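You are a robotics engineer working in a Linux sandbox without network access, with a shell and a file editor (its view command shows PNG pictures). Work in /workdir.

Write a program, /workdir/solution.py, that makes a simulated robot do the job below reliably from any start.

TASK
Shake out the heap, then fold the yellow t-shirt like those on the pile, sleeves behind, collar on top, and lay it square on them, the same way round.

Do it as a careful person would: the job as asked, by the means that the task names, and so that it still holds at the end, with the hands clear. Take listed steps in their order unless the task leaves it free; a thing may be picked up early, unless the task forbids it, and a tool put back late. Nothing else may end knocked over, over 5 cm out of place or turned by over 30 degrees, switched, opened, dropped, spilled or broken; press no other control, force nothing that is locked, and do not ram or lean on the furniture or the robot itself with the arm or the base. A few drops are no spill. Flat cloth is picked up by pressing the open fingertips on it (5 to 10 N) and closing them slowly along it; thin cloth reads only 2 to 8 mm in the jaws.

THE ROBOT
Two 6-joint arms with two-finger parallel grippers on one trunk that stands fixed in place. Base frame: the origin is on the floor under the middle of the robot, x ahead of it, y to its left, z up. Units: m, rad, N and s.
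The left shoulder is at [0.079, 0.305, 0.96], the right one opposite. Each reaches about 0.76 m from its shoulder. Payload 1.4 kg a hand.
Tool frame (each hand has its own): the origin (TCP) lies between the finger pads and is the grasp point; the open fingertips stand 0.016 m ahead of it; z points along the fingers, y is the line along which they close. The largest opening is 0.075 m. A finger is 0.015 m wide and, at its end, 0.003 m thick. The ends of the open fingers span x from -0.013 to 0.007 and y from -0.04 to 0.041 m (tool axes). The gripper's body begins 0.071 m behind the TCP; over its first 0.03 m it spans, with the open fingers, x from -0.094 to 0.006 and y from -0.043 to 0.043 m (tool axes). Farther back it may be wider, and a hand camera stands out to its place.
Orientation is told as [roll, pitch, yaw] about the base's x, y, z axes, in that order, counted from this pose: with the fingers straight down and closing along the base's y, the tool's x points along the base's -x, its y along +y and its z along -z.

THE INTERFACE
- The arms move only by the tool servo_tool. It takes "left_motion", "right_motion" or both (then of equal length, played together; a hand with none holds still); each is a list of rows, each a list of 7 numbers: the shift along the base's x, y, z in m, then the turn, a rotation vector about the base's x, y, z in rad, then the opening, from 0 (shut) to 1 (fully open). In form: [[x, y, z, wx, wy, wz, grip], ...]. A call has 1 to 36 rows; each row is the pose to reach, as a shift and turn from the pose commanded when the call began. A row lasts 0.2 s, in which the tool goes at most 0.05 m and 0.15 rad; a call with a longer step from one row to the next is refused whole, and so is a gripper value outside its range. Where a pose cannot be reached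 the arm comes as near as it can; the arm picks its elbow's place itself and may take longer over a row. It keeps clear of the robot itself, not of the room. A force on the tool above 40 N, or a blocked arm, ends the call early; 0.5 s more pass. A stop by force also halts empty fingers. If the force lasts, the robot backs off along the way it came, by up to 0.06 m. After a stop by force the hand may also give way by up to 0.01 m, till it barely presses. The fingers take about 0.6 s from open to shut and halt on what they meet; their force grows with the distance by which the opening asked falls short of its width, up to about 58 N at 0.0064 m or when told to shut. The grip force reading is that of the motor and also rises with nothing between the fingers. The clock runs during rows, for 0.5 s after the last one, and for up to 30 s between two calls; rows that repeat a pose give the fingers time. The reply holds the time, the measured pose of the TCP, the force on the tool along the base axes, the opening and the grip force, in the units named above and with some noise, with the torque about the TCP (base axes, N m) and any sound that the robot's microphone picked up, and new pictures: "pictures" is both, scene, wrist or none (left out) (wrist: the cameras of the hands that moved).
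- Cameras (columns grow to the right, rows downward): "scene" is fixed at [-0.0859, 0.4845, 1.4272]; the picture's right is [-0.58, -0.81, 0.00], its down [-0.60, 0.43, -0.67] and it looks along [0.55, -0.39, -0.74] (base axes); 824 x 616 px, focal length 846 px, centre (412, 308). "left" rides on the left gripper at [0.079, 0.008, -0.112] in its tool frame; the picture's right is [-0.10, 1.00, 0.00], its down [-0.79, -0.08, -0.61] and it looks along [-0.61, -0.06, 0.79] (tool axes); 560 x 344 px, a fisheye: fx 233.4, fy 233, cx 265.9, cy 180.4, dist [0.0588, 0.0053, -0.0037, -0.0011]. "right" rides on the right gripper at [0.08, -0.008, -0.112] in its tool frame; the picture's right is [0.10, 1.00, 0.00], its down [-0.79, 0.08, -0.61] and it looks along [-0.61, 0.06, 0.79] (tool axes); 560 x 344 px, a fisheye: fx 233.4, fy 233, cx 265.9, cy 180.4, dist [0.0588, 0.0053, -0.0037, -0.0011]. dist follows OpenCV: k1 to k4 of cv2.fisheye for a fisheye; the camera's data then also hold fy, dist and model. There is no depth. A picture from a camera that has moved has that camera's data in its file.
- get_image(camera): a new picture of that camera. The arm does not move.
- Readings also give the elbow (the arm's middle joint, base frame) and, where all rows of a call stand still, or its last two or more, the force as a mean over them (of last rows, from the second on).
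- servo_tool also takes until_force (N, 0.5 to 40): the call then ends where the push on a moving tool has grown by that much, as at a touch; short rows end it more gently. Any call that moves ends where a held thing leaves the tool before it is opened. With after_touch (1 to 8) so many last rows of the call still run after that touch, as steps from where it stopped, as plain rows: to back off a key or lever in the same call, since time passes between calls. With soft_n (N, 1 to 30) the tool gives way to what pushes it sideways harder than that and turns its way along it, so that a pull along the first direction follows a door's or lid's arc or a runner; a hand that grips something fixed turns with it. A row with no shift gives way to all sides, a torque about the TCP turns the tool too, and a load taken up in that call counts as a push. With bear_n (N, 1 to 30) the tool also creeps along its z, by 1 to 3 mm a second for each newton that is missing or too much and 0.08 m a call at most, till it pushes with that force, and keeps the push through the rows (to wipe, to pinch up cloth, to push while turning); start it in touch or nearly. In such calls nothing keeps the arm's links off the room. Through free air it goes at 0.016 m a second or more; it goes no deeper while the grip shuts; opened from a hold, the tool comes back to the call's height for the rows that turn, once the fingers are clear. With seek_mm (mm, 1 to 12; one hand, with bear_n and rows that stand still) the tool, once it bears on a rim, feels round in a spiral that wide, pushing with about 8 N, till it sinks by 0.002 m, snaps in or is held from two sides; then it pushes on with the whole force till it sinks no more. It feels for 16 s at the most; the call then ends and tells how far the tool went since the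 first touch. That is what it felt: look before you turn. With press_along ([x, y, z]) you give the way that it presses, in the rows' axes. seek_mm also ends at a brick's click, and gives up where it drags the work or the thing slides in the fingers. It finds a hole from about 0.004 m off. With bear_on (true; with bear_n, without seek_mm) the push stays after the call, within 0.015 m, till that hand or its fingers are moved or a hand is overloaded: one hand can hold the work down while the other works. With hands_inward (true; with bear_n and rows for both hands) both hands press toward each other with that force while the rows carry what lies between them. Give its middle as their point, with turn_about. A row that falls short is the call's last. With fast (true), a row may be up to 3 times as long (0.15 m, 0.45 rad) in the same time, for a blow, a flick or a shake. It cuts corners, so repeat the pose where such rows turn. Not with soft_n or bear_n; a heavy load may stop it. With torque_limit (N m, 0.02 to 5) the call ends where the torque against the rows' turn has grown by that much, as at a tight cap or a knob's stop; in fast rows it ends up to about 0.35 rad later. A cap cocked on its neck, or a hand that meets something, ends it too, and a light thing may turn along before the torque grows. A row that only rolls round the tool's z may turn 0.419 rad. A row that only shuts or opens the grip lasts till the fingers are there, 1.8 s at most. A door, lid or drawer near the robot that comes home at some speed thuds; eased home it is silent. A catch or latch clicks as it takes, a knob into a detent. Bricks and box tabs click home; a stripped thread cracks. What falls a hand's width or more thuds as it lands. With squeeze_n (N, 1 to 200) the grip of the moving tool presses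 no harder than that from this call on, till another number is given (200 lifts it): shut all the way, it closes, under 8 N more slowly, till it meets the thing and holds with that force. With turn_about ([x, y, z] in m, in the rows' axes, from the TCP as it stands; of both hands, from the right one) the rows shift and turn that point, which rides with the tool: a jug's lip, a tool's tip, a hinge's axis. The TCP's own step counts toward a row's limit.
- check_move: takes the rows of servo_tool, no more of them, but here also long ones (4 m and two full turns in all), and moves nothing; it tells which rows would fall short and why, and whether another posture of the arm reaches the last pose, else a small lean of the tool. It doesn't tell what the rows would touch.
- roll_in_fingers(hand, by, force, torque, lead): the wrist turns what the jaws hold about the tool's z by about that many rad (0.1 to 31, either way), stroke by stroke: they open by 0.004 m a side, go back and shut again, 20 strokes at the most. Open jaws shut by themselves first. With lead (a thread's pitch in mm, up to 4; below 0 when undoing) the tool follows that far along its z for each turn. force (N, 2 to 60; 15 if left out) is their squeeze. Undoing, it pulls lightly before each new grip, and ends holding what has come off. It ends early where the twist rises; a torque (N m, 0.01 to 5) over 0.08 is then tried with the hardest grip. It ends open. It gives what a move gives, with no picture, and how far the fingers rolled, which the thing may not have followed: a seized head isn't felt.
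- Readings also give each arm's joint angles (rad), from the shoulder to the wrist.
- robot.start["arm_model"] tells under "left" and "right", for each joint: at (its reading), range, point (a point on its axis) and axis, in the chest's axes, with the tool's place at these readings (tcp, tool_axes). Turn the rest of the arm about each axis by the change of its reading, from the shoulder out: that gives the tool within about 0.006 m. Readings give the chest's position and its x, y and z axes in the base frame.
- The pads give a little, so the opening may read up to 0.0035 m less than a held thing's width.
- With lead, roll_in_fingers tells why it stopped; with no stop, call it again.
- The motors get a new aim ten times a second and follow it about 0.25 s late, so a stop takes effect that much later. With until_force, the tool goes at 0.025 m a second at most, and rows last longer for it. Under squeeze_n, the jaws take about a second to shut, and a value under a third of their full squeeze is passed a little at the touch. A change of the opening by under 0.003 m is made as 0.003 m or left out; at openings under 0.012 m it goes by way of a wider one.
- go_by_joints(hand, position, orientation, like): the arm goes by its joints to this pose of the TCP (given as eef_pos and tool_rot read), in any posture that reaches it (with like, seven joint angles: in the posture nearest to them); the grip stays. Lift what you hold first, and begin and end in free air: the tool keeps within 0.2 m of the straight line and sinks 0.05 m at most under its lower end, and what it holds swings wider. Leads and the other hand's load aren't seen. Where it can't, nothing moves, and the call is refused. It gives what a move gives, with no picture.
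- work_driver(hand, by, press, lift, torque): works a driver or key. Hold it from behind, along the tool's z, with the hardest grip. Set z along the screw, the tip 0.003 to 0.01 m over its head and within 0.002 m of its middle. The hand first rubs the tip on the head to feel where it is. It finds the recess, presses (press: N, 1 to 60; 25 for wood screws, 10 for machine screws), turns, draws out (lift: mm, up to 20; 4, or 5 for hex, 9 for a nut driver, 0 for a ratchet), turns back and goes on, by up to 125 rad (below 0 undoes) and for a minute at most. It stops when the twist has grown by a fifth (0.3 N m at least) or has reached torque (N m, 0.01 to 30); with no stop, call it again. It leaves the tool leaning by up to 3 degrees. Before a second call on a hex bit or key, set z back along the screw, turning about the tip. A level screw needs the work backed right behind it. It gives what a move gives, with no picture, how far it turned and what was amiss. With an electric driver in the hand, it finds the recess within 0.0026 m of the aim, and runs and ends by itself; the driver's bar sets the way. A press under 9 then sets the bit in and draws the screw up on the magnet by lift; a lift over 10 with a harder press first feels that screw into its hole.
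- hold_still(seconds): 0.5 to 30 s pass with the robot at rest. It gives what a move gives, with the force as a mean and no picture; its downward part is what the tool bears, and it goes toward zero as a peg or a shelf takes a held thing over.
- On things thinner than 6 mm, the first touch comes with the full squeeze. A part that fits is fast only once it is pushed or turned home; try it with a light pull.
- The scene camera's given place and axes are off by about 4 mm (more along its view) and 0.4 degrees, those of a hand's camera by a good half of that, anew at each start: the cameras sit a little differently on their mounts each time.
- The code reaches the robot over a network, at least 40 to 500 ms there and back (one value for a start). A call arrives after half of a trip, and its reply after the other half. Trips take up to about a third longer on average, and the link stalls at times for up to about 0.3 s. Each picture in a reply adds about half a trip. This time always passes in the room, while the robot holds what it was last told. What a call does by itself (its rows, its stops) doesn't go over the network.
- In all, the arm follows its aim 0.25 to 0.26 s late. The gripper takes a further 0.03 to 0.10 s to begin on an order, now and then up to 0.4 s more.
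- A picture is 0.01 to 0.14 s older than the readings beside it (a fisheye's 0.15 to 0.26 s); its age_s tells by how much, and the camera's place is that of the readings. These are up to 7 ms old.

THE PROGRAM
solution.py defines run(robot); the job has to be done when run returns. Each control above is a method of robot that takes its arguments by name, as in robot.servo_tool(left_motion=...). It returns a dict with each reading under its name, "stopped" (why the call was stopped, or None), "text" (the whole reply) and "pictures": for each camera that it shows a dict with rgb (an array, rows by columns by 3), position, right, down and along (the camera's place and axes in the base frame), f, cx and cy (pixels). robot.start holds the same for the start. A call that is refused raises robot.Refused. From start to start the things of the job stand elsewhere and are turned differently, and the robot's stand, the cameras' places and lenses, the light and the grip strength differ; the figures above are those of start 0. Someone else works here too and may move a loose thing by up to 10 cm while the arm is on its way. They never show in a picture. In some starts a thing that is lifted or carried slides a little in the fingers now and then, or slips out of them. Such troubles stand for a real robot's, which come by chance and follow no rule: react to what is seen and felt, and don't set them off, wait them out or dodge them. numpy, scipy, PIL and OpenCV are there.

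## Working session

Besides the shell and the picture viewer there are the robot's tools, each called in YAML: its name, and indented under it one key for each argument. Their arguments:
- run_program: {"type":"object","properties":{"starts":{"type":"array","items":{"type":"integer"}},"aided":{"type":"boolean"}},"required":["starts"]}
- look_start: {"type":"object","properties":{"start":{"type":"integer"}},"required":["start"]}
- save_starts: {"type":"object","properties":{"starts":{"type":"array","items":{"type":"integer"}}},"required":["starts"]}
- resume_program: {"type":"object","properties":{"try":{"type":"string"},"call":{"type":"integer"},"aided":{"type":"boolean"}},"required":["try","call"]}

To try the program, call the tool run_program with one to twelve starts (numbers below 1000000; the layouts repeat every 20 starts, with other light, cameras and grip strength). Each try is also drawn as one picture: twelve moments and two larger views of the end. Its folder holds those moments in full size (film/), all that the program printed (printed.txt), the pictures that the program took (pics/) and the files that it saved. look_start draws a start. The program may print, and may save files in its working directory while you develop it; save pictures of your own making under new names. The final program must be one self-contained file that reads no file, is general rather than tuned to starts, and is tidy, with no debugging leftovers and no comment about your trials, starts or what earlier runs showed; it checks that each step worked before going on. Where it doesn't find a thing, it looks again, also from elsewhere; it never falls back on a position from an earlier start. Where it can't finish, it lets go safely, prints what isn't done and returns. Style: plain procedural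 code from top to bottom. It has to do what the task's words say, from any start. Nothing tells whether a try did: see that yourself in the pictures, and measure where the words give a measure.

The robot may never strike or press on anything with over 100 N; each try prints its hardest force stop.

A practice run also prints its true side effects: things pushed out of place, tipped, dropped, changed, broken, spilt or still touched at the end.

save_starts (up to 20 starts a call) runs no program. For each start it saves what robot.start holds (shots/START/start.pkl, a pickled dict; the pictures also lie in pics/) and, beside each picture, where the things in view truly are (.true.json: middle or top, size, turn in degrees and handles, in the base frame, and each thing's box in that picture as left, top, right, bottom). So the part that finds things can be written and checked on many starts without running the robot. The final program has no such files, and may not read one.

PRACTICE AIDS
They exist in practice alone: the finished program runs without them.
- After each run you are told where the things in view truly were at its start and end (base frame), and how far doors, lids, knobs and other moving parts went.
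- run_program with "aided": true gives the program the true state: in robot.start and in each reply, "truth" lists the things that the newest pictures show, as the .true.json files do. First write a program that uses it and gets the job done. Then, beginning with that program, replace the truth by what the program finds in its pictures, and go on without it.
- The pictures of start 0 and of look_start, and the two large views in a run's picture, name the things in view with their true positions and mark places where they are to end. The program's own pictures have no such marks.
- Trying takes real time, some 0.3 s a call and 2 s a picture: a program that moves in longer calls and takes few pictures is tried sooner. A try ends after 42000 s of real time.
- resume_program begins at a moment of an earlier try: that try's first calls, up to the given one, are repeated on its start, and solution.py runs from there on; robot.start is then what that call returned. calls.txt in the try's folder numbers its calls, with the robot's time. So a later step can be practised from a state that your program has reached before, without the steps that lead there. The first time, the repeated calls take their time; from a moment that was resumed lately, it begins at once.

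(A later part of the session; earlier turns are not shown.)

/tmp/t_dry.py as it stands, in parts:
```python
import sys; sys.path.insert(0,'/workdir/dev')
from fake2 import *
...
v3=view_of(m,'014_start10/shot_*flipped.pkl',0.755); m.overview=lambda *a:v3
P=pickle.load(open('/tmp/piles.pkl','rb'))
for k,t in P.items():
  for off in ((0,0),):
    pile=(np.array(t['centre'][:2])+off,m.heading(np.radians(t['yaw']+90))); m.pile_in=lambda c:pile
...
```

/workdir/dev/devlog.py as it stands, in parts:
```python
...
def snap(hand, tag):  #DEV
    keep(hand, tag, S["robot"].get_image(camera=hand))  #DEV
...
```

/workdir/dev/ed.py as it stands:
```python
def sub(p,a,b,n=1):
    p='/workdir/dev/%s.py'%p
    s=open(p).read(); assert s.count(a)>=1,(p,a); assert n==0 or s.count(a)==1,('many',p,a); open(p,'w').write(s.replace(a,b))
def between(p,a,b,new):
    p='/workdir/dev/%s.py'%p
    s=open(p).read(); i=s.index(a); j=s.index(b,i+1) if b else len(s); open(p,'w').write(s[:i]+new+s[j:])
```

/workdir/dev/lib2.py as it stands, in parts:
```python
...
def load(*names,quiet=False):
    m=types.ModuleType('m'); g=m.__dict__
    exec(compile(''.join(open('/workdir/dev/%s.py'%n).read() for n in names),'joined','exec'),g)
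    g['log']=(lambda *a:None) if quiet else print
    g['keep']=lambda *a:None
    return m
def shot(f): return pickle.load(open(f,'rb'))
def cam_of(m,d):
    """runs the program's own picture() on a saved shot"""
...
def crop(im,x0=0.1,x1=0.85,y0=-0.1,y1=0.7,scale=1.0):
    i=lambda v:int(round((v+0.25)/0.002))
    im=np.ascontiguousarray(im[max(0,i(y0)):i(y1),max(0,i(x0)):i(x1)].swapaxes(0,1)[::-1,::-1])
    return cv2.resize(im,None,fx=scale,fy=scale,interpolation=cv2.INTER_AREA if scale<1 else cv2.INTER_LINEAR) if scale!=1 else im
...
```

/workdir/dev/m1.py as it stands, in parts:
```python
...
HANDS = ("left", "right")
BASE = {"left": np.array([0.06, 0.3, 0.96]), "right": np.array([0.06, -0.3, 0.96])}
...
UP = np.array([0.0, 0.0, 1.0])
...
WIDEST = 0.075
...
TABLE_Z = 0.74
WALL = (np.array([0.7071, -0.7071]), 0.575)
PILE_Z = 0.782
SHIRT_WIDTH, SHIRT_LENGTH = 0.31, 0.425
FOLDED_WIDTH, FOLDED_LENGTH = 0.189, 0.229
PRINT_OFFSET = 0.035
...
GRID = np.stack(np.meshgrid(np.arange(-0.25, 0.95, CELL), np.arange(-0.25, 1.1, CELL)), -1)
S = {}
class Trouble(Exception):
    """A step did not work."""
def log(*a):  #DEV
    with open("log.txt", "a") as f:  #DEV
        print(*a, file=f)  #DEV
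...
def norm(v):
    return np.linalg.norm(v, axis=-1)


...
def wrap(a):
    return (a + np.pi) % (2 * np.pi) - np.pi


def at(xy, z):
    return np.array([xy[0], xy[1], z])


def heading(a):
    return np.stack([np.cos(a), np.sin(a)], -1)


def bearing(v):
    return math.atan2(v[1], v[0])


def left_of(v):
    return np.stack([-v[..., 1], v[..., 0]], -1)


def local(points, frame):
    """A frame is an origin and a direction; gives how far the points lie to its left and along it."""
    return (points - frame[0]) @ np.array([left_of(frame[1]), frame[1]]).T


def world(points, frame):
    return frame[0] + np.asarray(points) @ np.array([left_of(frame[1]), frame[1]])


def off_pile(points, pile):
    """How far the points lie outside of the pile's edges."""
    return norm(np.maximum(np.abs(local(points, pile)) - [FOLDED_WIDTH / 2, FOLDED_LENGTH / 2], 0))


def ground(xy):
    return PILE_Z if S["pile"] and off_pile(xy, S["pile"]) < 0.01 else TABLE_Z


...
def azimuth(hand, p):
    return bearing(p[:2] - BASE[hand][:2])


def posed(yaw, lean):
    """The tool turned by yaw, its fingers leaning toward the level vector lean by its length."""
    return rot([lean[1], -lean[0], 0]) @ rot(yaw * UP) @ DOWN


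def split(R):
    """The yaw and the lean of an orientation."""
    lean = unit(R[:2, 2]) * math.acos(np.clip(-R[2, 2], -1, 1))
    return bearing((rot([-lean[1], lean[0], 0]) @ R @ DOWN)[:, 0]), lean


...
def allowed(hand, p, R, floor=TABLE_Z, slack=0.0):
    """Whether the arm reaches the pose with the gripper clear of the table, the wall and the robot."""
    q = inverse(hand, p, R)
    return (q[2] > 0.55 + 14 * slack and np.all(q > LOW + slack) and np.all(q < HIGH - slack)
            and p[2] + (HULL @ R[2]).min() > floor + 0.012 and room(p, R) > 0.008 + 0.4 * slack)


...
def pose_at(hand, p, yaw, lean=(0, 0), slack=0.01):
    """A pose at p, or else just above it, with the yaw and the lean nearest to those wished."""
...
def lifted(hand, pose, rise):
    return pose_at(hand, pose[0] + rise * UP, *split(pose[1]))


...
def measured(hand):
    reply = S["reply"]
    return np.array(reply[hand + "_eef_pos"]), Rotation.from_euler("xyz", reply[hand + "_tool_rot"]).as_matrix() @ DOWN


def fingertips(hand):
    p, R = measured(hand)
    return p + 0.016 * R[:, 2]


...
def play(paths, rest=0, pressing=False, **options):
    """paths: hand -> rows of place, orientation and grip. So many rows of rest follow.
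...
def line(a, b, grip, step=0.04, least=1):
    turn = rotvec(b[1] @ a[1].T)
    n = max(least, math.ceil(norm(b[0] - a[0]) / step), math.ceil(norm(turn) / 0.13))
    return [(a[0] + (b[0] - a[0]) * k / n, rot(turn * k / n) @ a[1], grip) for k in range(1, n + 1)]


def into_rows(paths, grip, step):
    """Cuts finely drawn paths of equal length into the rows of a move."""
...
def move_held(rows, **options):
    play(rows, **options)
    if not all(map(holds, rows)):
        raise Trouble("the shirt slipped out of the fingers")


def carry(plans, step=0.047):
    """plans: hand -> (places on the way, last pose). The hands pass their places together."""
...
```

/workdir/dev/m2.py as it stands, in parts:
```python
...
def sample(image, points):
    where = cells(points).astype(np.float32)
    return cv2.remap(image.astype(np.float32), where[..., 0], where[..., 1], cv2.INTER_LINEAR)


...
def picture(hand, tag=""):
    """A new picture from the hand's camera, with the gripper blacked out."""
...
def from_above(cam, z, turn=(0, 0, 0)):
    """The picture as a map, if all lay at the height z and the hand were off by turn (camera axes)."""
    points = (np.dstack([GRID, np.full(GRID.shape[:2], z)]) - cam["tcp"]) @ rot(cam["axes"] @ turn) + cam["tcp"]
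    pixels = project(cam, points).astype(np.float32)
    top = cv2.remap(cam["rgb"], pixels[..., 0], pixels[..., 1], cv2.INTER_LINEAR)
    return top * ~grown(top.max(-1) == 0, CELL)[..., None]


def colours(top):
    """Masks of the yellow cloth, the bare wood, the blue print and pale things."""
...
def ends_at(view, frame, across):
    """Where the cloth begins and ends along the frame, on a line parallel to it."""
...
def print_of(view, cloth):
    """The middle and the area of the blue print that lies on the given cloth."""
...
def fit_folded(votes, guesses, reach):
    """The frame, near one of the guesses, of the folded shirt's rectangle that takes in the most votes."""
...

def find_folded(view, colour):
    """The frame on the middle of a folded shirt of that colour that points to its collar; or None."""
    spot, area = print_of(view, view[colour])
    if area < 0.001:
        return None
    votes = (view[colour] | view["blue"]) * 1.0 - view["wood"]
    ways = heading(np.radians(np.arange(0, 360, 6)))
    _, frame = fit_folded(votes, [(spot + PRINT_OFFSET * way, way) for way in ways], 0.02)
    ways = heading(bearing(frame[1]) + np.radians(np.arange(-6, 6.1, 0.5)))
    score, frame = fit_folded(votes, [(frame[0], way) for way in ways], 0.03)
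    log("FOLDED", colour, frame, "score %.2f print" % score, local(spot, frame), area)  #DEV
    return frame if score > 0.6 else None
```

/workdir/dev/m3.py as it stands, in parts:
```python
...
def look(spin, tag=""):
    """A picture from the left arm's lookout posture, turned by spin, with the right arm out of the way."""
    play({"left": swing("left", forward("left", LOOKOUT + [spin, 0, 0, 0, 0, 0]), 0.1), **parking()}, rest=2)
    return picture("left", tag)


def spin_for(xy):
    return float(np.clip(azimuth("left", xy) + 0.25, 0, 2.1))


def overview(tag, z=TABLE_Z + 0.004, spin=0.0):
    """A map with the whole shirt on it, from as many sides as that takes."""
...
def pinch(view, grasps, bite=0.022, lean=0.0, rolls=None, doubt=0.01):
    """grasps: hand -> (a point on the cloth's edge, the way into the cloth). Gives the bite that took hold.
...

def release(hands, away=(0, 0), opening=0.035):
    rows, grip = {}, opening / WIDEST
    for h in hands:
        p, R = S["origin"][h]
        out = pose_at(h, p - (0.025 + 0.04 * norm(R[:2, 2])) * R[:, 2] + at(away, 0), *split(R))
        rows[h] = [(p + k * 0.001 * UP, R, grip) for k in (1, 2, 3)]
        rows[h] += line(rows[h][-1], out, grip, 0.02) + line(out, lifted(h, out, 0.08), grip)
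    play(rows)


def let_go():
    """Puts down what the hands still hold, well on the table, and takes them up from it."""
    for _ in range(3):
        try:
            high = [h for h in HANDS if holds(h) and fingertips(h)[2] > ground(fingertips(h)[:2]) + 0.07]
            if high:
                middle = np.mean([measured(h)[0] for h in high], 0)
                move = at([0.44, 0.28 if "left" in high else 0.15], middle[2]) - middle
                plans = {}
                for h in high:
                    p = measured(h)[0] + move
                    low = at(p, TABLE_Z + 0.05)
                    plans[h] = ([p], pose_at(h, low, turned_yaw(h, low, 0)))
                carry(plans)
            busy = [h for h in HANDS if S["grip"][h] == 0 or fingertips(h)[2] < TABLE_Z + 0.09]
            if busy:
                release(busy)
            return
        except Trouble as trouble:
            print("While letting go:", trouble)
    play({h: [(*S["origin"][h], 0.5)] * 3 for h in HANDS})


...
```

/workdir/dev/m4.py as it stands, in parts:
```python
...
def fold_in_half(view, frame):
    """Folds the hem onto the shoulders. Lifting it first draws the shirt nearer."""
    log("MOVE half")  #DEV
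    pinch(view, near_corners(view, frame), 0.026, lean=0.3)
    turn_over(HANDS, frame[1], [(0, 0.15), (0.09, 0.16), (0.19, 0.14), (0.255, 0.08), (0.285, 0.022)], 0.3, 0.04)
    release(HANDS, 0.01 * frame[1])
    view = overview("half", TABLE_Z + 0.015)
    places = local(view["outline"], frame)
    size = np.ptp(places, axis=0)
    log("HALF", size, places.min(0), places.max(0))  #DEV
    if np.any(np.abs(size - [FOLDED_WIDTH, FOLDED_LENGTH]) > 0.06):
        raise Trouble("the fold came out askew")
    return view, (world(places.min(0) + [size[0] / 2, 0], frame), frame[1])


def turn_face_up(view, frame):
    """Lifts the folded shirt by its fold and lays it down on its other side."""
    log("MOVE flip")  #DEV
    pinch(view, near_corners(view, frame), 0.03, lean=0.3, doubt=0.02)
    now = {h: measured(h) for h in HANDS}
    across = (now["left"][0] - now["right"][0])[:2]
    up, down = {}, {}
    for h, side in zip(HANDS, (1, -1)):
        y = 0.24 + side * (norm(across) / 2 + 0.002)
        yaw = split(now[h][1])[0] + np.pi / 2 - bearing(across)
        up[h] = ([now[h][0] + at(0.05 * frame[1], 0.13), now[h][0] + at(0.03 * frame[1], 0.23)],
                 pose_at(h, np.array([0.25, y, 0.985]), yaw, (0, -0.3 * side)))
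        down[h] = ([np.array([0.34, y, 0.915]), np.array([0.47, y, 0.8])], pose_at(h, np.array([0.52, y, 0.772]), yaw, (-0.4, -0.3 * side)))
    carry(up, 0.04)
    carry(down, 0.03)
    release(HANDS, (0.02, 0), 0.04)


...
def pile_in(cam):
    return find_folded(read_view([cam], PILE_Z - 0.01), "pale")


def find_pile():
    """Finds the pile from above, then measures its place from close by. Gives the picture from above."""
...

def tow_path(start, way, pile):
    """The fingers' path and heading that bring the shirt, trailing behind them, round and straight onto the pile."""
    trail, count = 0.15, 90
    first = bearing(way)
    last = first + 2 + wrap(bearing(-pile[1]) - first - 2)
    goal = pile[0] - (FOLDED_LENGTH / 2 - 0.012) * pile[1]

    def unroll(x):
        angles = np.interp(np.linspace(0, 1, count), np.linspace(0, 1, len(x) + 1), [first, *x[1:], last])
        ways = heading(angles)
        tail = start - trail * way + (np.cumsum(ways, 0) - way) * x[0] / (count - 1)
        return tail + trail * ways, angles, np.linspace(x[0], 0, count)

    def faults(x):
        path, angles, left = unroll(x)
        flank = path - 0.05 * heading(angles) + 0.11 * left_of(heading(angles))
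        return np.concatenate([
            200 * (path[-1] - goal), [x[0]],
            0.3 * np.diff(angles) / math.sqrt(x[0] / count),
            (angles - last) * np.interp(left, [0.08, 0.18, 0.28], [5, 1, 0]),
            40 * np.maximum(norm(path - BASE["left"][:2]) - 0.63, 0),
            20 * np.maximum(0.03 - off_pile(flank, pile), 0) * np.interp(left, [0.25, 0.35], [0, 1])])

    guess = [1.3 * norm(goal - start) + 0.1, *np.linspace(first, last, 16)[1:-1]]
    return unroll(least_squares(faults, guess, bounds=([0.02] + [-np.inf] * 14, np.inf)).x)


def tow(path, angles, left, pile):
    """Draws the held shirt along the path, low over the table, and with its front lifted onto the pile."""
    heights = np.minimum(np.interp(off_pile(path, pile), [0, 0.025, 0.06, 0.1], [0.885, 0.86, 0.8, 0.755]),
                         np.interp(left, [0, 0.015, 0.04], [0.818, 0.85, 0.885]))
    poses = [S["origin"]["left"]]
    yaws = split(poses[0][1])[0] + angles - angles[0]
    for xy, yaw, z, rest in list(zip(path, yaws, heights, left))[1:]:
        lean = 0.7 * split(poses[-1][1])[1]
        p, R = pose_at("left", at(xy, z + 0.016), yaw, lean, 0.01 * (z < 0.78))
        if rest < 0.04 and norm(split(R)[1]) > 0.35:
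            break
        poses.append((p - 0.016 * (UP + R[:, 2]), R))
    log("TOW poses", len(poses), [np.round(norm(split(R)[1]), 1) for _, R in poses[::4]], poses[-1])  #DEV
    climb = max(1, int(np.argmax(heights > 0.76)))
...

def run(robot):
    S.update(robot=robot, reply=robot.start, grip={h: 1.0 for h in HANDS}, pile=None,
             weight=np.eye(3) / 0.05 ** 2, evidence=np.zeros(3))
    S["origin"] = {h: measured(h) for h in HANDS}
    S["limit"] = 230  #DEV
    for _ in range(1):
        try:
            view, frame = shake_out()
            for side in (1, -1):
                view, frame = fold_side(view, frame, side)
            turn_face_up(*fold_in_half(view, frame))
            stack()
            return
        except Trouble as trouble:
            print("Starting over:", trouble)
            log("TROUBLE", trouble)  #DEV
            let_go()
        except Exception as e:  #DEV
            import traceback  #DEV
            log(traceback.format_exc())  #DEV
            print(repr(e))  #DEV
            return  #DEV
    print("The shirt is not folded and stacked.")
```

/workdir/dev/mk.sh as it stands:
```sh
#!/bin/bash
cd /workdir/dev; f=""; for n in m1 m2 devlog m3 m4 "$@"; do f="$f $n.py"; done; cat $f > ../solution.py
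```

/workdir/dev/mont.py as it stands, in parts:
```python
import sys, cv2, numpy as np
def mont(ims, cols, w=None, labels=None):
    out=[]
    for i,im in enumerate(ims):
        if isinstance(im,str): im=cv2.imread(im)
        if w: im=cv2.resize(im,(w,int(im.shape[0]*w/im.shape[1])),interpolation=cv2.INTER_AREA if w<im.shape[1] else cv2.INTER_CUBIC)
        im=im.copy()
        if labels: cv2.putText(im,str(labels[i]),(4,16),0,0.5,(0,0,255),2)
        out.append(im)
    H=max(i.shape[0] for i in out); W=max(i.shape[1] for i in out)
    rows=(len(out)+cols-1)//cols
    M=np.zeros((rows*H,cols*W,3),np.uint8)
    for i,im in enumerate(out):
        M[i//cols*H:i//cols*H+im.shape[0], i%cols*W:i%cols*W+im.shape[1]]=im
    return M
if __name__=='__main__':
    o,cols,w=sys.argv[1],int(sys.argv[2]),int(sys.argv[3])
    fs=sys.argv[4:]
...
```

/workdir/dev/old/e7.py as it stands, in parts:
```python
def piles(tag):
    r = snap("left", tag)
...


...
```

View /workdir/view/a.png

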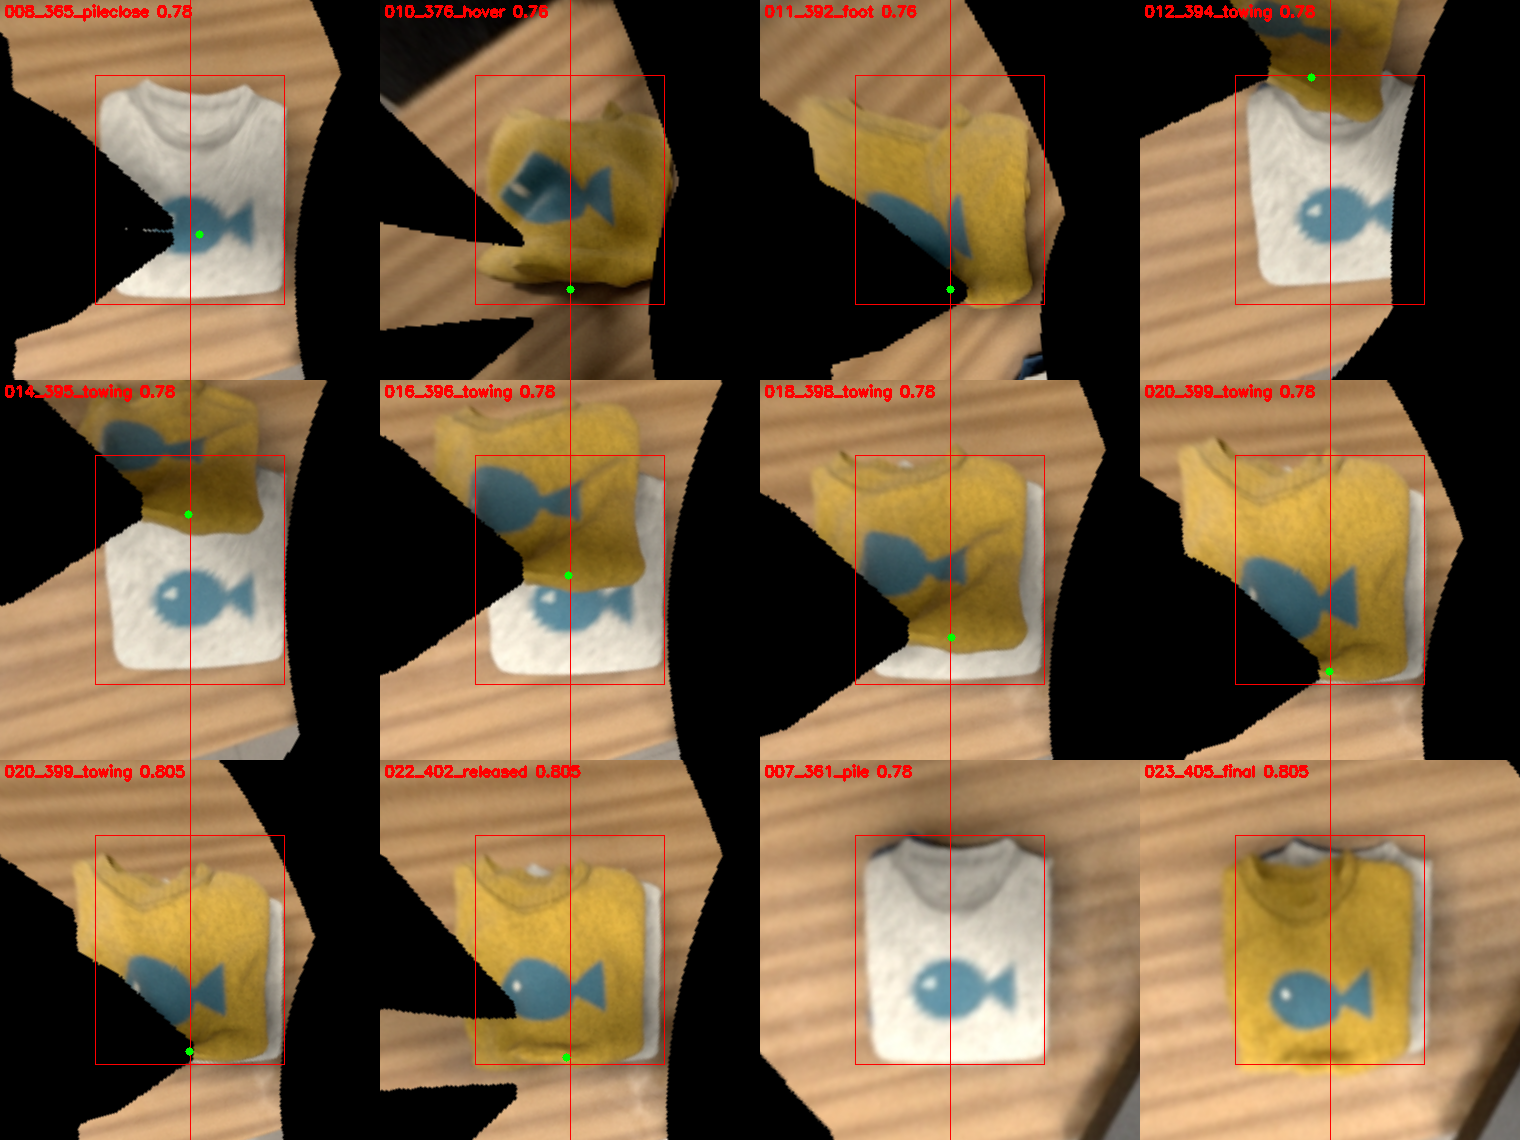

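```bash
cd /workdir; grep -H "^HALF" runs/0{19,21,22,23}*/log.txt | cut -c1-200; python3 - <<'EOF'
import pickle,cv2,numpy as np
R='runs/023_start21/'
import glob
def im(p): 
    d=pickle.load(open(glob.glob(R+p)[0],'rb')); a=d['cam']['rgb'][...,::-1]; return a if d['hand']=='scene' else a[::-1,::-1]
a=cv2.resize(im('shot_024*')[130:340,470:760],(800,580),interpolation=cv2.INTER_CUBIC)
b=cv2.resize(im('shot_022*')[120:344,230:520],(750,580),interpolation=cv2.INTER_CUBIC)
c=cv2.resize(im('shot_005*')[134:344,240:530],(800,580),interpolation=cv2.INTER_CUBIC)
d=cv2.resize(im('shot_010*')[120:344,230:520],(750,580),interpolation=cv2.INTER_CUBIC)
cv2.imwrite('view/a.png',np.vstack([np.hstack([a,b]),np.hstack([c,d])]))
EOF
```

```text
runs/019_start0/log.txt:HALF [0.222 0.203]
runs/019_start10/log.txt:HALF [0.214 0.208]
runs/019_start8/log.txt:HALF [0.214 0.214]
runs/021_start17/log.txt:HALF [0.18  0.247] [-0.104  0.134] [0.076 0.381]
runs/021_start21/log.txt:HALF [0.198 0.246] [-0.092  0.116] [0.106 0.363]
runs/022_start21/log.txt:HALF (array([0.517, 0.234]), array([ 0.961, -0.277])) [0.198 0.212] [-0.099 -0.103] [0.098 0.109] -0.10056490689793342 0.10098704485605178 [[-0.098 -0.099 -0.101 -0.102 -0.103
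runs/023_start21/log.txt:HALF [0.198 0.214] [-0.098  0.147] [0.1   0.361]
```

View /workdir/view/a.png

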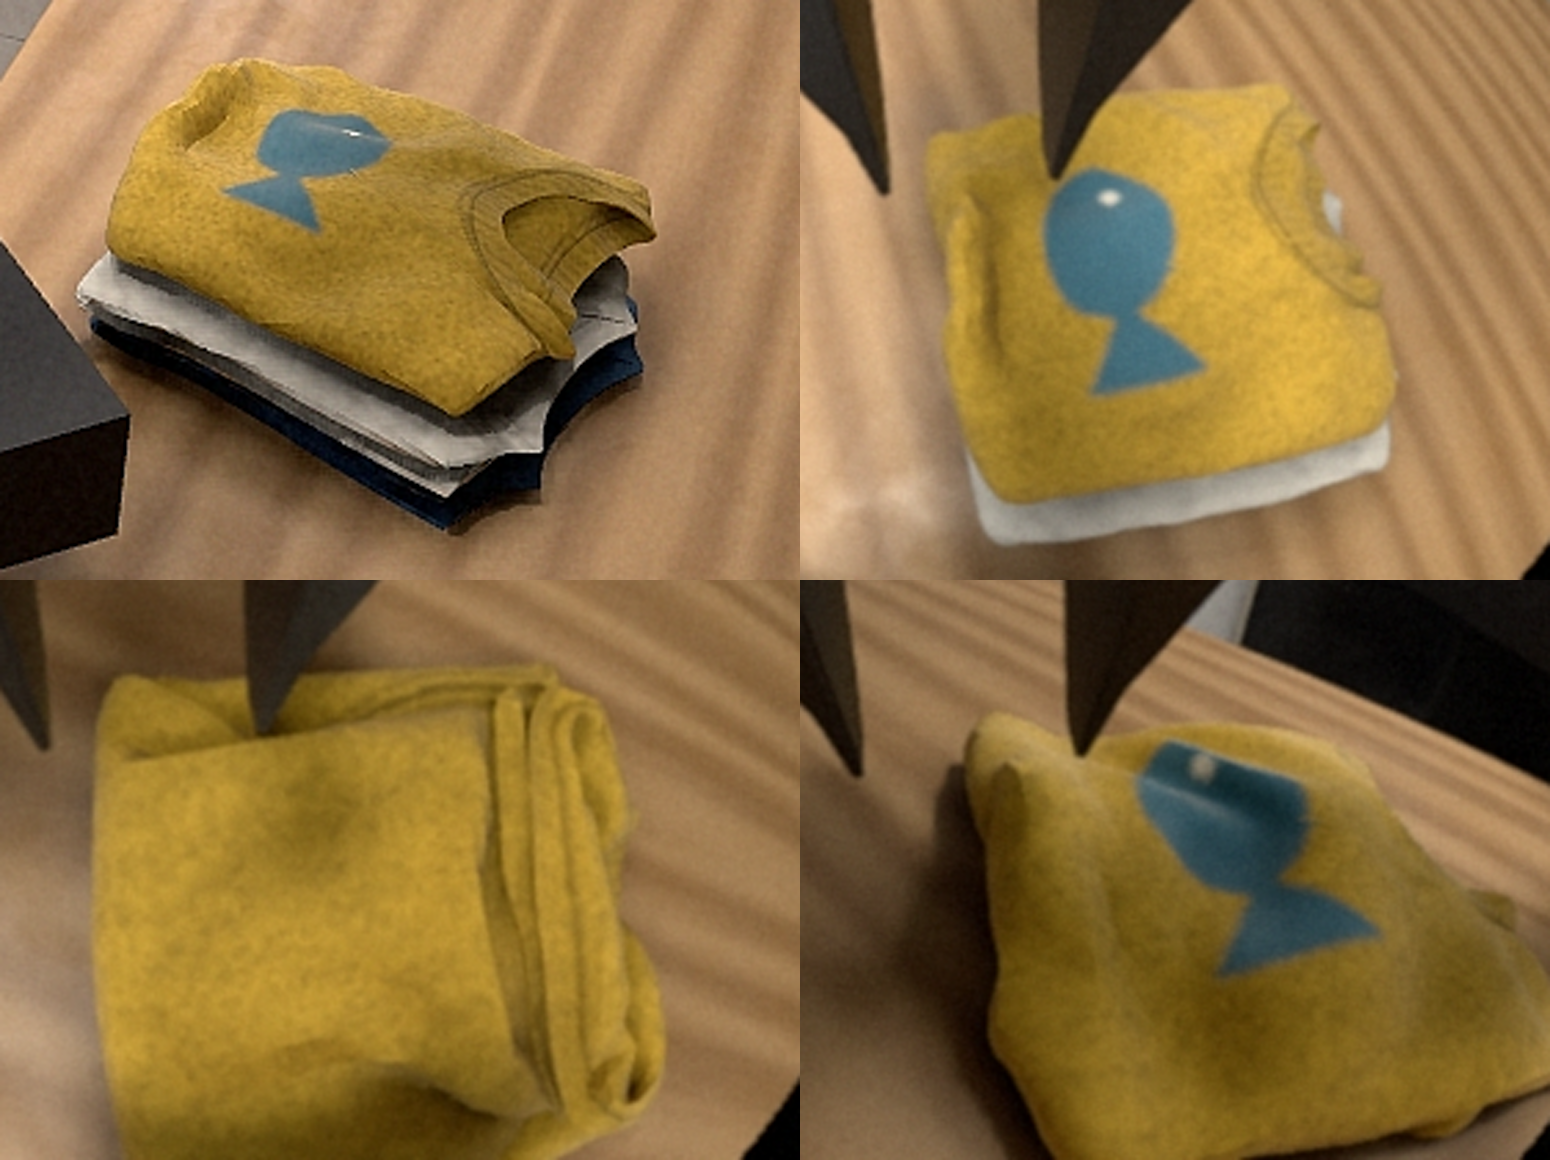

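```bash
cd /workdir/dev; cat > /tmp/e3.py <<'EOF'
import sys; sys.path.insert(0,'/workdir/dev')
from ed import *
between('m2','def find_folded',None,'''def find_folded(view, colour, collars=np.arange(0, 6.28, 0.1)):
    """The frame on the middle of a folded shirt of that colour that points to its collar; or None."""
    spot, area = print_of(view, view[colour])
    if area < 0.001:
        return None
    votes = (view[colour] | view["blue"]) * 1.0 - view["wood"]
    _, frame = fit_folded(votes, [(spot + PRINT_OFFSET * way, way) for way in heading(collars)], 0.02)
    ways = heading(bearing(frame[1]) + np.radians(np.arange(-6, 6.1, 0.5)))
    score, frame = fit_folded(votes, [(frame[0], way) for way in ways], 0.03)
    log("FOLDED", colour, frame, "score %.2f print" % score, local(spot, frame), area)  #DEV
    return frame if score > 0.55 else None


''')
between('m3','def release(hands','def let_go','''def release(hands, away=(0, 0), opening=0.035, sweep=(0, 0)):
    """Opens the hands and lifts them off. With sweep, they first stroke the edge that they held down flat."""
    rows, grip = {}, opening / WIDEST
    for h in hands:
        p, R = S["origin"][h]
        rows[h] = [(p + k * 0.001 * UP, R, grip) for k in (1, 2, 3)]
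        if norm(sweep):
            p, R = pose_at(h, p + at(sweep, 0.006), *split(R))
            rows[h] += line(rows[h][-1], (p, R), grip, 0.02)
        out = pose_at(h, p - (0.025 + 0.04 * norm(R[:2, 2])) * R[:, 2] + at(away, 0), *split(R))
        rows[h] += line(rows[h][-1], out, grip, 0.02) + line(out, lifted(h, out, 0.08), grip)
    play(rows)


''')
sub('m4','(0.19, 0.14), (0.255, 0.08), (0.285, 0.022)]','(0.18, 0.14), (0.24, 0.08), (0.27, 0.022)]')
sub('m4','''    return view, (world(places.min(0) + [size[0] / 2, 0], frame), frame[1])''','''    return view, (world(places.min(0) + [size[0] / 2, 0], frame), frame[1]), size''')
sub('m4','release(HANDS, (0.02, 0), 0.04)','release(HANDS, (0.01, 0), 0.03, (0.035, 0))')
sub('m4','np.array([0.47, y, 0.8])], pose_at(h, np.array([0.52, y, 0.772])','np.array([0.46, y, 0.805])], pose_at(h, np.array([0.51, y, 0.772])')
between('m4','def tow_path','def run(robot)','''def tow_path(start, way, pile):
    """The fingers' path and heading that bring the shirt, trailing behind them, round and straight onto the pile."""
    trail, count = 0.1, 70
    first = bearing(way)
    last = first + 2 + wrap(bearing(-pile[1]) - first - 2)
    goal = pile[0] - 0.1 * pile[1]

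    def unroll(x):
        angles = np.interp(np.linspace(0, 1, count), np.linspace(0, 1, len(x) + 1), [first, *x[1:], last])
        ways = heading(angles)
        tail = start - trail * way + (np.cumsum(ways, 0) - way) * x[0] / (count - 1)
        return tail + trail * ways, angles, np.linspace(x[0], 0, count)

    def faults(x):
        path, angles, left = unroll(x)
        flank = path - 0.05 * heading(angles) + 0.11 * left_of(heading(angles))
        return np.concatenate([
            200 * (path[-1] - goal), [x[0]],
            0.3 * np.diff(angles) / math.sqrt(x[0] / count),
            (angles - last) * np.interp(left, [0.08, 0.18, 0.28], [5, 1, 0]),
            40 * np.maximum(norm(path - BASE["left"][:2]) - 0.63, 0),
            20 * np.maximum(0.03 - off_pile(flank, pile), 0) * np.interp(left, [0.25, 0.35], [0, 1])])

    guess = [1.3 * norm(goal - start) + 0.1, *np.linspace(first, last, 16)[1:-1]]
    return unroll(least_squares(faults, guess, bounds=([0.02] + [-np.inf] * 14, np.inf)).x)


def tow(way, pile):
    """Draws the held shirt over the table to the pile's collar, and its front high over the pile's edge.

    The hand bears most of the weight there, or the shirt would drag the pile along.
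    """
    path, angles, left = tow_path(fingertips("left")[:2], way, pile)
    heights = np.interp(off_pile(path, pile), [0, 0.025, 0.06, 0.1], [TOW_Z, TOW_Z - 0.025, 0.8, TABLE_Z + 0.015])
    poses = [S["origin"]["left"]]
    yaws = split(poses[0][1])[0] + angles - angles[0]
    for xy, yaw, z in list(zip(path, yaws, heights))[1:max(2, np.sum(left > 0.15))]:
        p, R = pose_at("left", at(xy, z + 0.016), yaw, 0.7 * split(poses[-1][1])[1])
        poses.append((p - 0.016 * (UP + R[:, 2]), R))
    move_held(into_rows({"left": poses}, 0, 0.03), rest=1)


def side_error(pile, width):
    """How far the trailing shirt lies to the left of the pile, by their right edges, which are under the camera."""
    close = colours(from_above(picture("left", "towing"), PILE_Z))
    tip = local(fingertips("left")[:2], pile)[1]

    def reach(colour, along):
        strip = np.stack(np.meshgrid(np.arange(-0.135, -0.04, 0.001), np.linspace(*along, 30)), -1)
        cloth = sample(close[colour], world(strip, pile)) > 0.5
        return np.median(np.where(cloth, -strip[..., 0], 0).max(1))

    below, above = reach("pale", (-0.085, tip - 0.04)), reach("yellow", (tip + 0.02, tip + 0.1))
    log("EDGES", below, above, local(fingertips("left")[:2], pile))  #DEV
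    if abs(below - FOLDED_WIDTH / 2) > 0.025:
        below = FOLDED_WIDTH / 2
    return np.clip(below - above + (width - FOLDED_WIDTH) / 2 - 0.006, -0.03, 0.03) if above else 0.0


def set_down(pile, size):
    """Draws the shirt on till it covers the pile, and lowers its front."""
    here = local(fingertips("left")[:2], pile)
    error, end = side_error(pile, size[0]), 0.017 - size[1] / 2
    steps = [(1.4, max(here[1] - 0.04, end + 0.045), TOW_Z), (1.2, end + 0.04, TOW_Z),
             (1, end + 0.015, TOW_Z - 0.035), (1, end, PILE_Z + 0.03)]
    places = [at(world([here[0] * (k > 1.3) / 2 - k * error, along], pile), z + 0.016) for k, along, z in steps]
    yaw = split(measured("left")[1])[0]
    while not allowed("left", places[-1], posed(yaw, (0, 0))) and norm(places[-1] - places[-2]) > 0.02:
        places[-1] = places[-1] + 0.002 * at(pile[1], 0.5)
    carry({"left": (places[:-1], pose_at("left", places[-1], yaw, slack=0))}, 0.03)
    snap("left", "laid")  #DEV
    beyond = places[-1] - at(0.03 * pile[1], 0)
    release(["left"], opening=0.025, sweep=-0.025 * pile[1] * allowed("left", beyond, posed(yaw, (0, 0))))


def stack(size):
    """Draws the folded shirt by its fold onto the pile and checks how it lies there."""
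    above = find_pile()
    place, collar, spin = np.array([0.43, 0.24]), np.pi, 0.0
    for _ in range(4):
        view = overview("flipped", ground(place) + 0.015, spin)
        folded = find_folded(view, "yellow", collar + np.arange(-1, 1.01, 0.1))
        if not folded:
            raise Trouble("the folded shirt does not show its front")
        pile = pile_in(above)
        log("FINAL", local(folded[0], pile), wrap(bearing(folded[1]) - bearing(pile[1])), S.get("truth"), S.get("true pile"))  #DEV
        if norm(folded[0] - pile[0]) < 0.04:
            return np.abs([f(local(view["outline"], pile), 0) for f in (np.min, np.max)]) - np.array([FOLDED_WIDTH, FOLDED_LENGTH]) / 2
        log("MOVE tow")  #DEV
        edge = world([0, ends_at(view, folded, 0)[0]], folded)
        roll = wrap(bearing(folded[1]) + np.pi / 2 - azimuth("left", edge))
        try:
            pinch(view, {"left": (edge, folded[1])}, 0.035, rolls={"left": roll}, doubt=0.02)
            tow(-folded[1], S["pile"])
            set_down(S["pile"], size)
        except Trouble as trouble:
            print("While stacking:", trouble)
            log("TROUBLE", trouble)  #DEV
            let_go()
        snap("left", "released")  #DEV
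        snap("scene", "released")  #DEV
        collar = split(measured("left")[1])[0] - np.pi / 2
        place = fingertips("left")[:2] + 0.1 * heading(collar)
        spin = spin_for(pile[0] if norm(place - pile[0]) < 0.1 else place)
    raise Trouble("the folded shirt would not go onto the pile")


''')
sub('m4','''            turn_face_up(*fold_in_half(view, frame))
            stack()
''','''            view, frame, size = fold_in_half(view, frame)
            turn_face_up(view, frame)
            gaps = stack(size)
            log("GAPS", gaps)  #DEV
''')
sub('x_place','''        turn_face_up(*fold_in_half(view, frame))
        stack()
''','''        view, frame, size = fold_in_half(view, frame)
        turn_face_up(view, frame)
        log("GAPS", stack(size))
''')
sub('m1','PILE_Z = 0.782\n','PILE_Z = 0.782\nTOW_Z = PILE_Z + 0.103\n')
EOF
python3 /tmp/e3.py; python3 - <<'EOF'
s=open('/tmp/t_dry.py').read()
i=s.index("P=pickle.load")
s=s[:i]+'''P=pickle.load(open('/tmp/piles.pkl','rb')); m.side_error=lambda *a:0.01
import matplotlib; matplotlib.use('Agg'); import matplotlib.pyplot as plt
fig,ax=plt.subplots(3,6,figsize=(18,9))
for a,(k,t) in zip(ax.flat,P.items()):
  for off in ((0,0),(0.012,-0.025)):
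    pile=(np.array(t['centre'][:2])+off,m.heading(np.radians(t['yaw']+90))); m.S['pile']=pile; m.look(0)
    rel=m.release; m.release=lambda *a,**kw:(print('== stack',k,pile[0].round(3),m.fingertips('left').round(3),m.local(m.fingertips('left')[:2],pile).round(3),m.split(m.measured('left')[1])[1].round(2),'yaw err %.2f'%m.wrap(m.split(m.measured('left')[1])[0]-m.bearing(pile[1])-np.pi/2),kw['sweep']),rel(*a,**kw))
    m.pinch(v3,{'left':(np.array([0.555,0.25]),np.array([-1.,0]))},0.035,rolls={'left':-1.5}); path,ang,left=m.tow_path(m.fingertips('left')[:2],np.array([1.,0]),pile)
    m.tow(np.array([1.,0]),pile); m.set_down(pile,np.array([0.19,0.225])); m.release=rel
    if off==(0,0):
        a.plot(*path.T); a.plot(*(path-0.2*m.heading(ang)).T,':'); a.plot(*(path-0.1*m.heading(ang)+0.095*m.left_of(m.heading(ang))).T,':'); a.plot(*m.world(np.array([[1,1],[1,-1],[-1,-1],[-1,1],[1,1]])*[0.0945,0.1145],pile).T); a.plot(*m.world([[0,-0.1],[0,0.3]],pile).T); a.set_aspect('equal'); a.set_title(k)
plt.tight_layout(); plt.savefig('/workdir/view/a.png',dpi=80)
print(time.time()-t0)
'''
open('/tmp/t_dry.py','w').write(s)
EOF
python3 /tmp/t_dry.py | tail -42; python3 - <<'EOF'
import sys; sys.path.insert(0,'/workdir/dev')
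from lib2 import *
m=load('m1','m2','m3','m4')
for n in ('012','014','016'):
    d=shot(glob.glob('/workdir/runs/023_start21/shot_%s*'%n)[0]); cam_of(m,d); print(m.side_error((np.array([0.019,0.651]),m.heading(0.515)),0.19))
EOF
```

```text
== tip 0.0
== ends 0.3
== peak 0.9
== hem 1.8
== change 2.6
== hem2 2.8
{'left': (array([0.304, 0.175]), array([0.719, 0.695])), 'right': (array([ 0.491, -0.019]), array([0.719, 0.695]))}
== sleeve 3.1
FLAT? body 1.000 corner 0.98 length 0.419 sleeve 0.22 (array([0.247, 0.336]), array([ 0.935, -0.355]))
True
== corner 3.3
== sleeve 3.3
== corner 3.5
== sleeve 3.5
== half 3.6
== flip 3.9
EDGES 0.062499999999999944 0.062499999999999944 [0.018 0.113]
0.026500000000000058
EDGES 0.09399999999999997 0.06499999999999995 [0.001 0.056]
0.023500000000000028
EDGES 0.09299999999999997 0.06499999999999995 [ 0.002 -0.006]
0.022500000000000027Traceback (most recent call last):
  File "/tmp/t_dry.py", line 23, in <module>
    import matplotlib; matplotlib.use('Agg'); import matplotlib.pyplot as plt
    ^^^^^^^^^^^^^^^^^
ModuleNotFoundError: No module named 'matplotlib'
```

```bash
cd /workdir/dev; python3 - <<'EOF'
s=open('/tmp/t_dry.py').read()
s=s.replace("import matplotlib; matplotlib.use('Agg'); import matplotlib.pyplot as plt\nfig,ax=plt.subplots(3,6,figsize=(18,9))\nfor a,(k,t) in zip(ax.flat,P.items()):","ims=[]\nfor k,t in P.items():")
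i=s.index("        a.plot(*path.T)")
s=s[:i]+'''        im=np.full((*m.GRID.shape[:2],3),255,np.uint8)
        for pts,col in ((path,(0,0,255)),(path-0.2*m.heading(ang),(0,160,0)),(path-0.1*m.heading(ang)+0.095*m.left_of(m.heading(ang)),(200,0,0)),(m.world(np.array([[1,1],[1,-1],[-1,-1],[-1,1],[1,1]])*[0.0945,0.1145],pile),(0,0,0)),(m.world([[0,-0.1],[0,0.3]],pile),(0,0,0))):
            cv2.polylines(im,[np.int32([px(q) for q in pts])],False,col,2)
        ims.append(crop(im,-0.2,0.8,0.1,1.0,0.55))
cv2.imwrite('/workdir/view/a.png',mont(ims,6,None,[str(k) for k in P]))
print(time.time()-t0)
'''
open('/tmp/t_dry.py','w').write(s)
EOF
python3 /tmp/t_dry.py | tail -42
```

```text
== sleeve 3.4
== corner 3.5
== sleeve 3.6
== half 3.7
== flip 4.0
== stack 0 [0.078 0.584] [0.02  0.507 0.812] [-0.01  -0.096] [-0.  0.] yaw err -0.03 [-0.017 -0.018]
== stack 0 [0.09  0.559] [0.032 0.482 0.812] [-0.01  -0.095] [0. 0.] yaw err -0.02 [-0. -0.]
== stack 1 [0.046 0.622] [-0.032  0.566  0.812] [-0.01  -0.096] [0. 0.] yaw err -0.01 [-0.022 -0.012]
== stack 1 [0.058 0.597] [-0.02   0.541  0.812] [-0.01  -0.095] [0. 0.] yaw err -0.01 [-0.022 -0.012]
== stack 2 [0.011 0.572] [-0.052  0.5    0.812] [-0.01  -0.095] [ 0. -0.] yaw err -0.03 [-0.018 -0.017]
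== stack 2 [0.023 0.547] [-0.04   0.475  0.812] [-0.01  -0.095] [0. 0.] yaw err -0.02 [-0. -0.]
== stack 3 [0.    0.594] [-0.064  0.523  0.812] [-0.01  -0.095] [0. 0.] yaw err 0.00 [-0.019 -0.017]
== stack 3 [0.012 0.569] [-0.052  0.498  0.812] [-0.01  -0.095] [0. 0.] yaw err -0.03 [-0.019 -0.017]
== stack 4 [0.089 0.601] [0.062 0.509 0.812] [-0.01  -0.095] [0. 0.] yaw err -0.01 [-0.009 -0.023]
== stack 4 [0.101 0.576] [0.074 0.484 0.812] [-0.01  -0.095] [0. 0.] yaw err -0.00 [-0. -0.]
== stack 10 [0.048 0.572] [-0.006  0.492  0.812] [-0.01  -0.095] [0. 0.] yaw err 0.00 [-0.016 -0.019]
== stack 10 [0.06  0.547] [0.006 0.467 0.812] [-0.01  -0.095] [ 0. -0.] yaw err -0.03 [-0. -0.]
== stack 11 [0.095 0.602] [0.036 0.526 0.812] [-0.01  -0.096] [ 0. -0.] yaw err -0.03 [-0.017 -0.018]
== stack 11 [0.107 0.577] [0.048 0.501 0.812] [-0.01  -0.096] [0. 0.] yaw err -0.02 [-0.017 -0.018]
== stack 12 [-0.026  0.585] [-0.094  0.517  0.812] [-0.01  -0.095] [0. 0.] yaw err -0.03 [-0.019 -0.016]
== stack 12 [-0.014  0.56 ] [-0.082  0.492  0.812] [-0.01  -0.095] [0. 0.] yaw err -0.02 [-0.019 -0.016]
== stack 13 [0.04  0.641] [-0.03   0.576  0.812] [-0.01  -0.096] [0. 0.] yaw err -0.03 [-0.02  -0.015]
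== stack 13 [0.052 0.616] [-0.018  0.551  0.812] [-0.01  -0.095] [0. 0.] yaw err -0.02 [-0.02  -0.015]
== stack 14 [0.045 0.658] [0.018 0.566 0.812] [-0.01  -0.095] [-0. -0.] yaw err -0.03 [-0.009 -0.023]
== stack 14 [0.057 0.633] [0.03  0.541 0.812] [-0.01  -0.095] [0. 0.] yaw err -0.02 [-0.009 -0.023]
== stack 15 [0.031 0.655] [-0.003  0.565  0.812] [-0.01  -0.096] [-0. -0.] yaw err -0.03 [-0.011 -0.022]
== stack 15 [0.043 0.63 ] [0.009 0.54  0.812] [-0.01  -0.095] [0. 0.] yaw err -0.02 [-0.011 -0.022]
== stack 16 [0.066 0.591] [0.012 0.511 0.812] [-0.01  -0.095] [0. 0.] yaw err -0.04 [-0.016 -0.019]
== stack 16 [0.078 0.566] [0.024 0.486 0.812] [-0.01  -0.095] [0. 0.] yaw err -0.03 [-0. -0.]
== stack 17 [0.049 0.563] [0.021 0.471 0.812] [-0.01  -0.096] [0. 0.] yaw err -0.01 [-0. -0.]
== stack 17 [0.061 0.538] [0.041 0.466 0.823] [-0.01  -0.073] [0. 0.] yaw err -0.01 [-0. -0.]
== stack 18 [0.032 0.614] [-0.01   0.528  0.812] [-0.01  -0.095] [0. 0.] yaw err -0.01 [-0.013 -0.021]
== stack 18 [0.044 0.589] [0.002 0.503 0.812] [-0.01  -0.096] [-0.  0.] yaw err -0.01 [-0.013 -0.021]
== stack 19 [0.042 0.565] [-0.048  0.531  0.812] [-0.01  -0.096] [0. 0.] yaw err 0.00 [-0.024 -0.006]
== stack 19 [0.054 0.54 ] [-0.036  0.506  0.812] [-0.01  -0.095] [0. 0.] yaw err 0.01 [-0.024 -0.006]
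== stack 6 [0.026 0.636] [-0.007  0.546  0.812] [-0.01  -0.095] [0. 0.] yaw err -0.02 [-0.011 -0.022]
== stack 6 [0.038 0.611] [0.005 0.521 0.812] [-0.01  -0.095] [0. 0.] yaw err -0.02 [-0.011 -0.022]
== stack 7 [0.07  0.641] [-0.006  0.582  0.812] [-0.01  -0.096] [0. 0.] yaw err -0.02 [-0.021 -0.013]
== stack 7 [0.082 0.616] [0.006 0.557 0.812] [-0.01  -0.096] [0. 0.] yaw err -0.01 [-0.021 -0.013]
== stack 8 [0.069 0.629] [-0.019  0.59   0.812] [-0.01  -0.095] [0. 0.] yaw err -0.01 [-0.024 -0.008]
== stack 8 [0.081 0.604] [-0.007  0.565  0.812] [-0.01  -0.095] [0. 0.] yaw err -0.01 [-0.024 -0.008]
10.91008734703064
```

View /workdir/view/a.png

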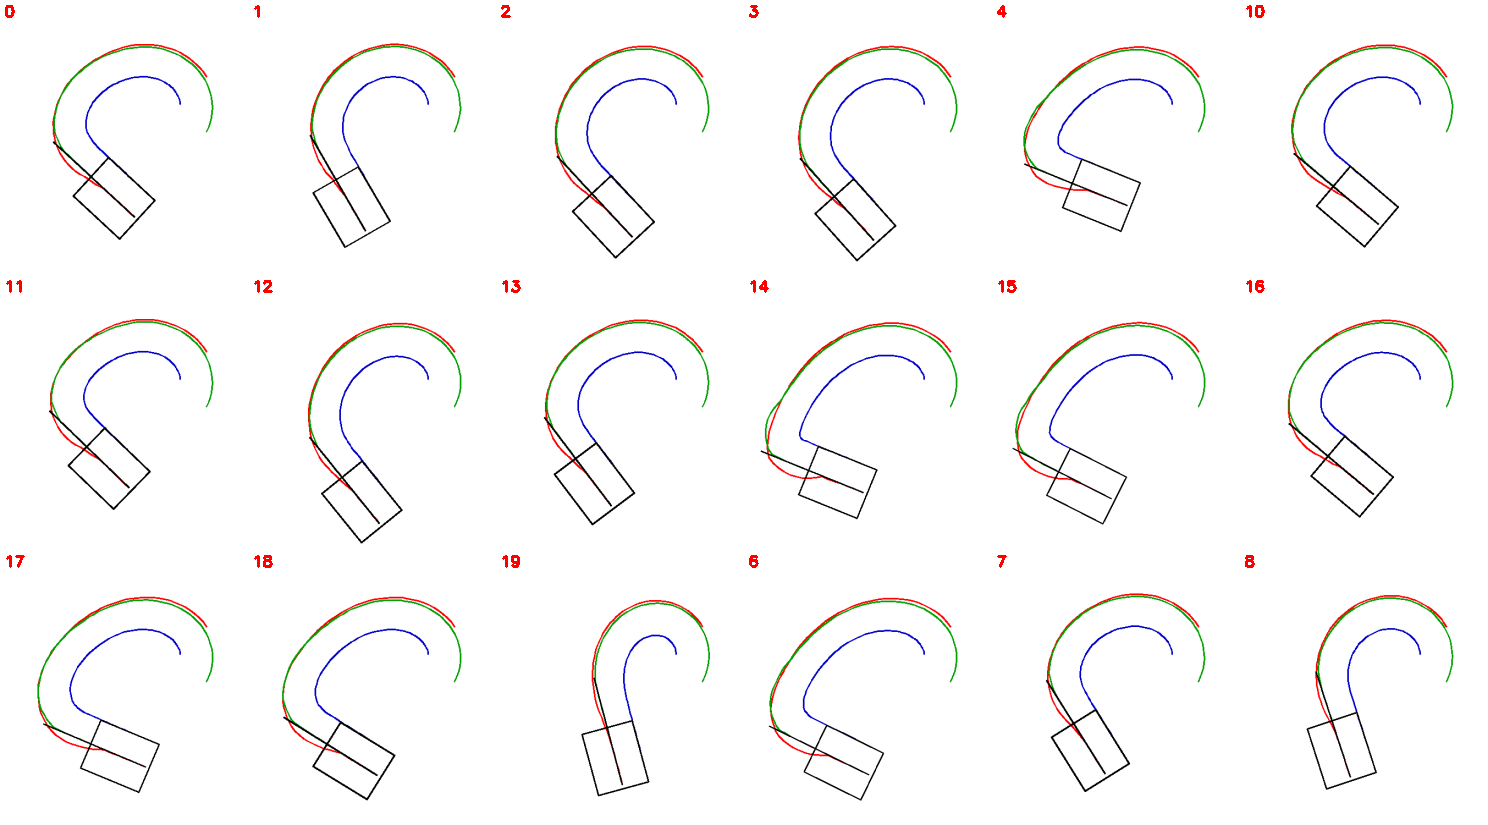

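```bash
cd /workdir/dev; ./mk.sh x_place
```

```text
(no output)
```

resume_program:
  try: "021_start21"
  call: 145
  aided: true

```text
start 21: the program ran to its end; ended at 402 s after 41 calls; force stops 0; side effects: none; picture: runs/024_start21/film.png
truly, at the start (base frame, m): yellow t-shirt middle [0.314, 0.372, 0.767], its own corners (two of the hem, then the upper outer ends) [[0.301, 0.428, 0.742], [0.244, 0.367, 0.742], [0.228, 0.327, 0.741], [0.363, 0.45, 0.741]], the middle of its top edge [0.335, 0.27, 0.749], 20% lying open; folded white t-shirt middle [0.046, 0.622, 0.771], turned -60.0 degrees; folded blue t-shirt middle [0.053, 0.629, 0.75], turned -62.0 degrees
truly, at the end (base frame, m): yellow t-shirt middle [0.037, 0.628, 0.797], its own corners (two of the hem, then the upper outer ends) [[0.045, 0.718, 0.794], [0.118, 0.625, 0.79], [0.094, 0.666, 0.784], [0.046, 0.723, 0.796]], the middle of its top edge [0.148, 0.667, 0.787], 27% lying open
```

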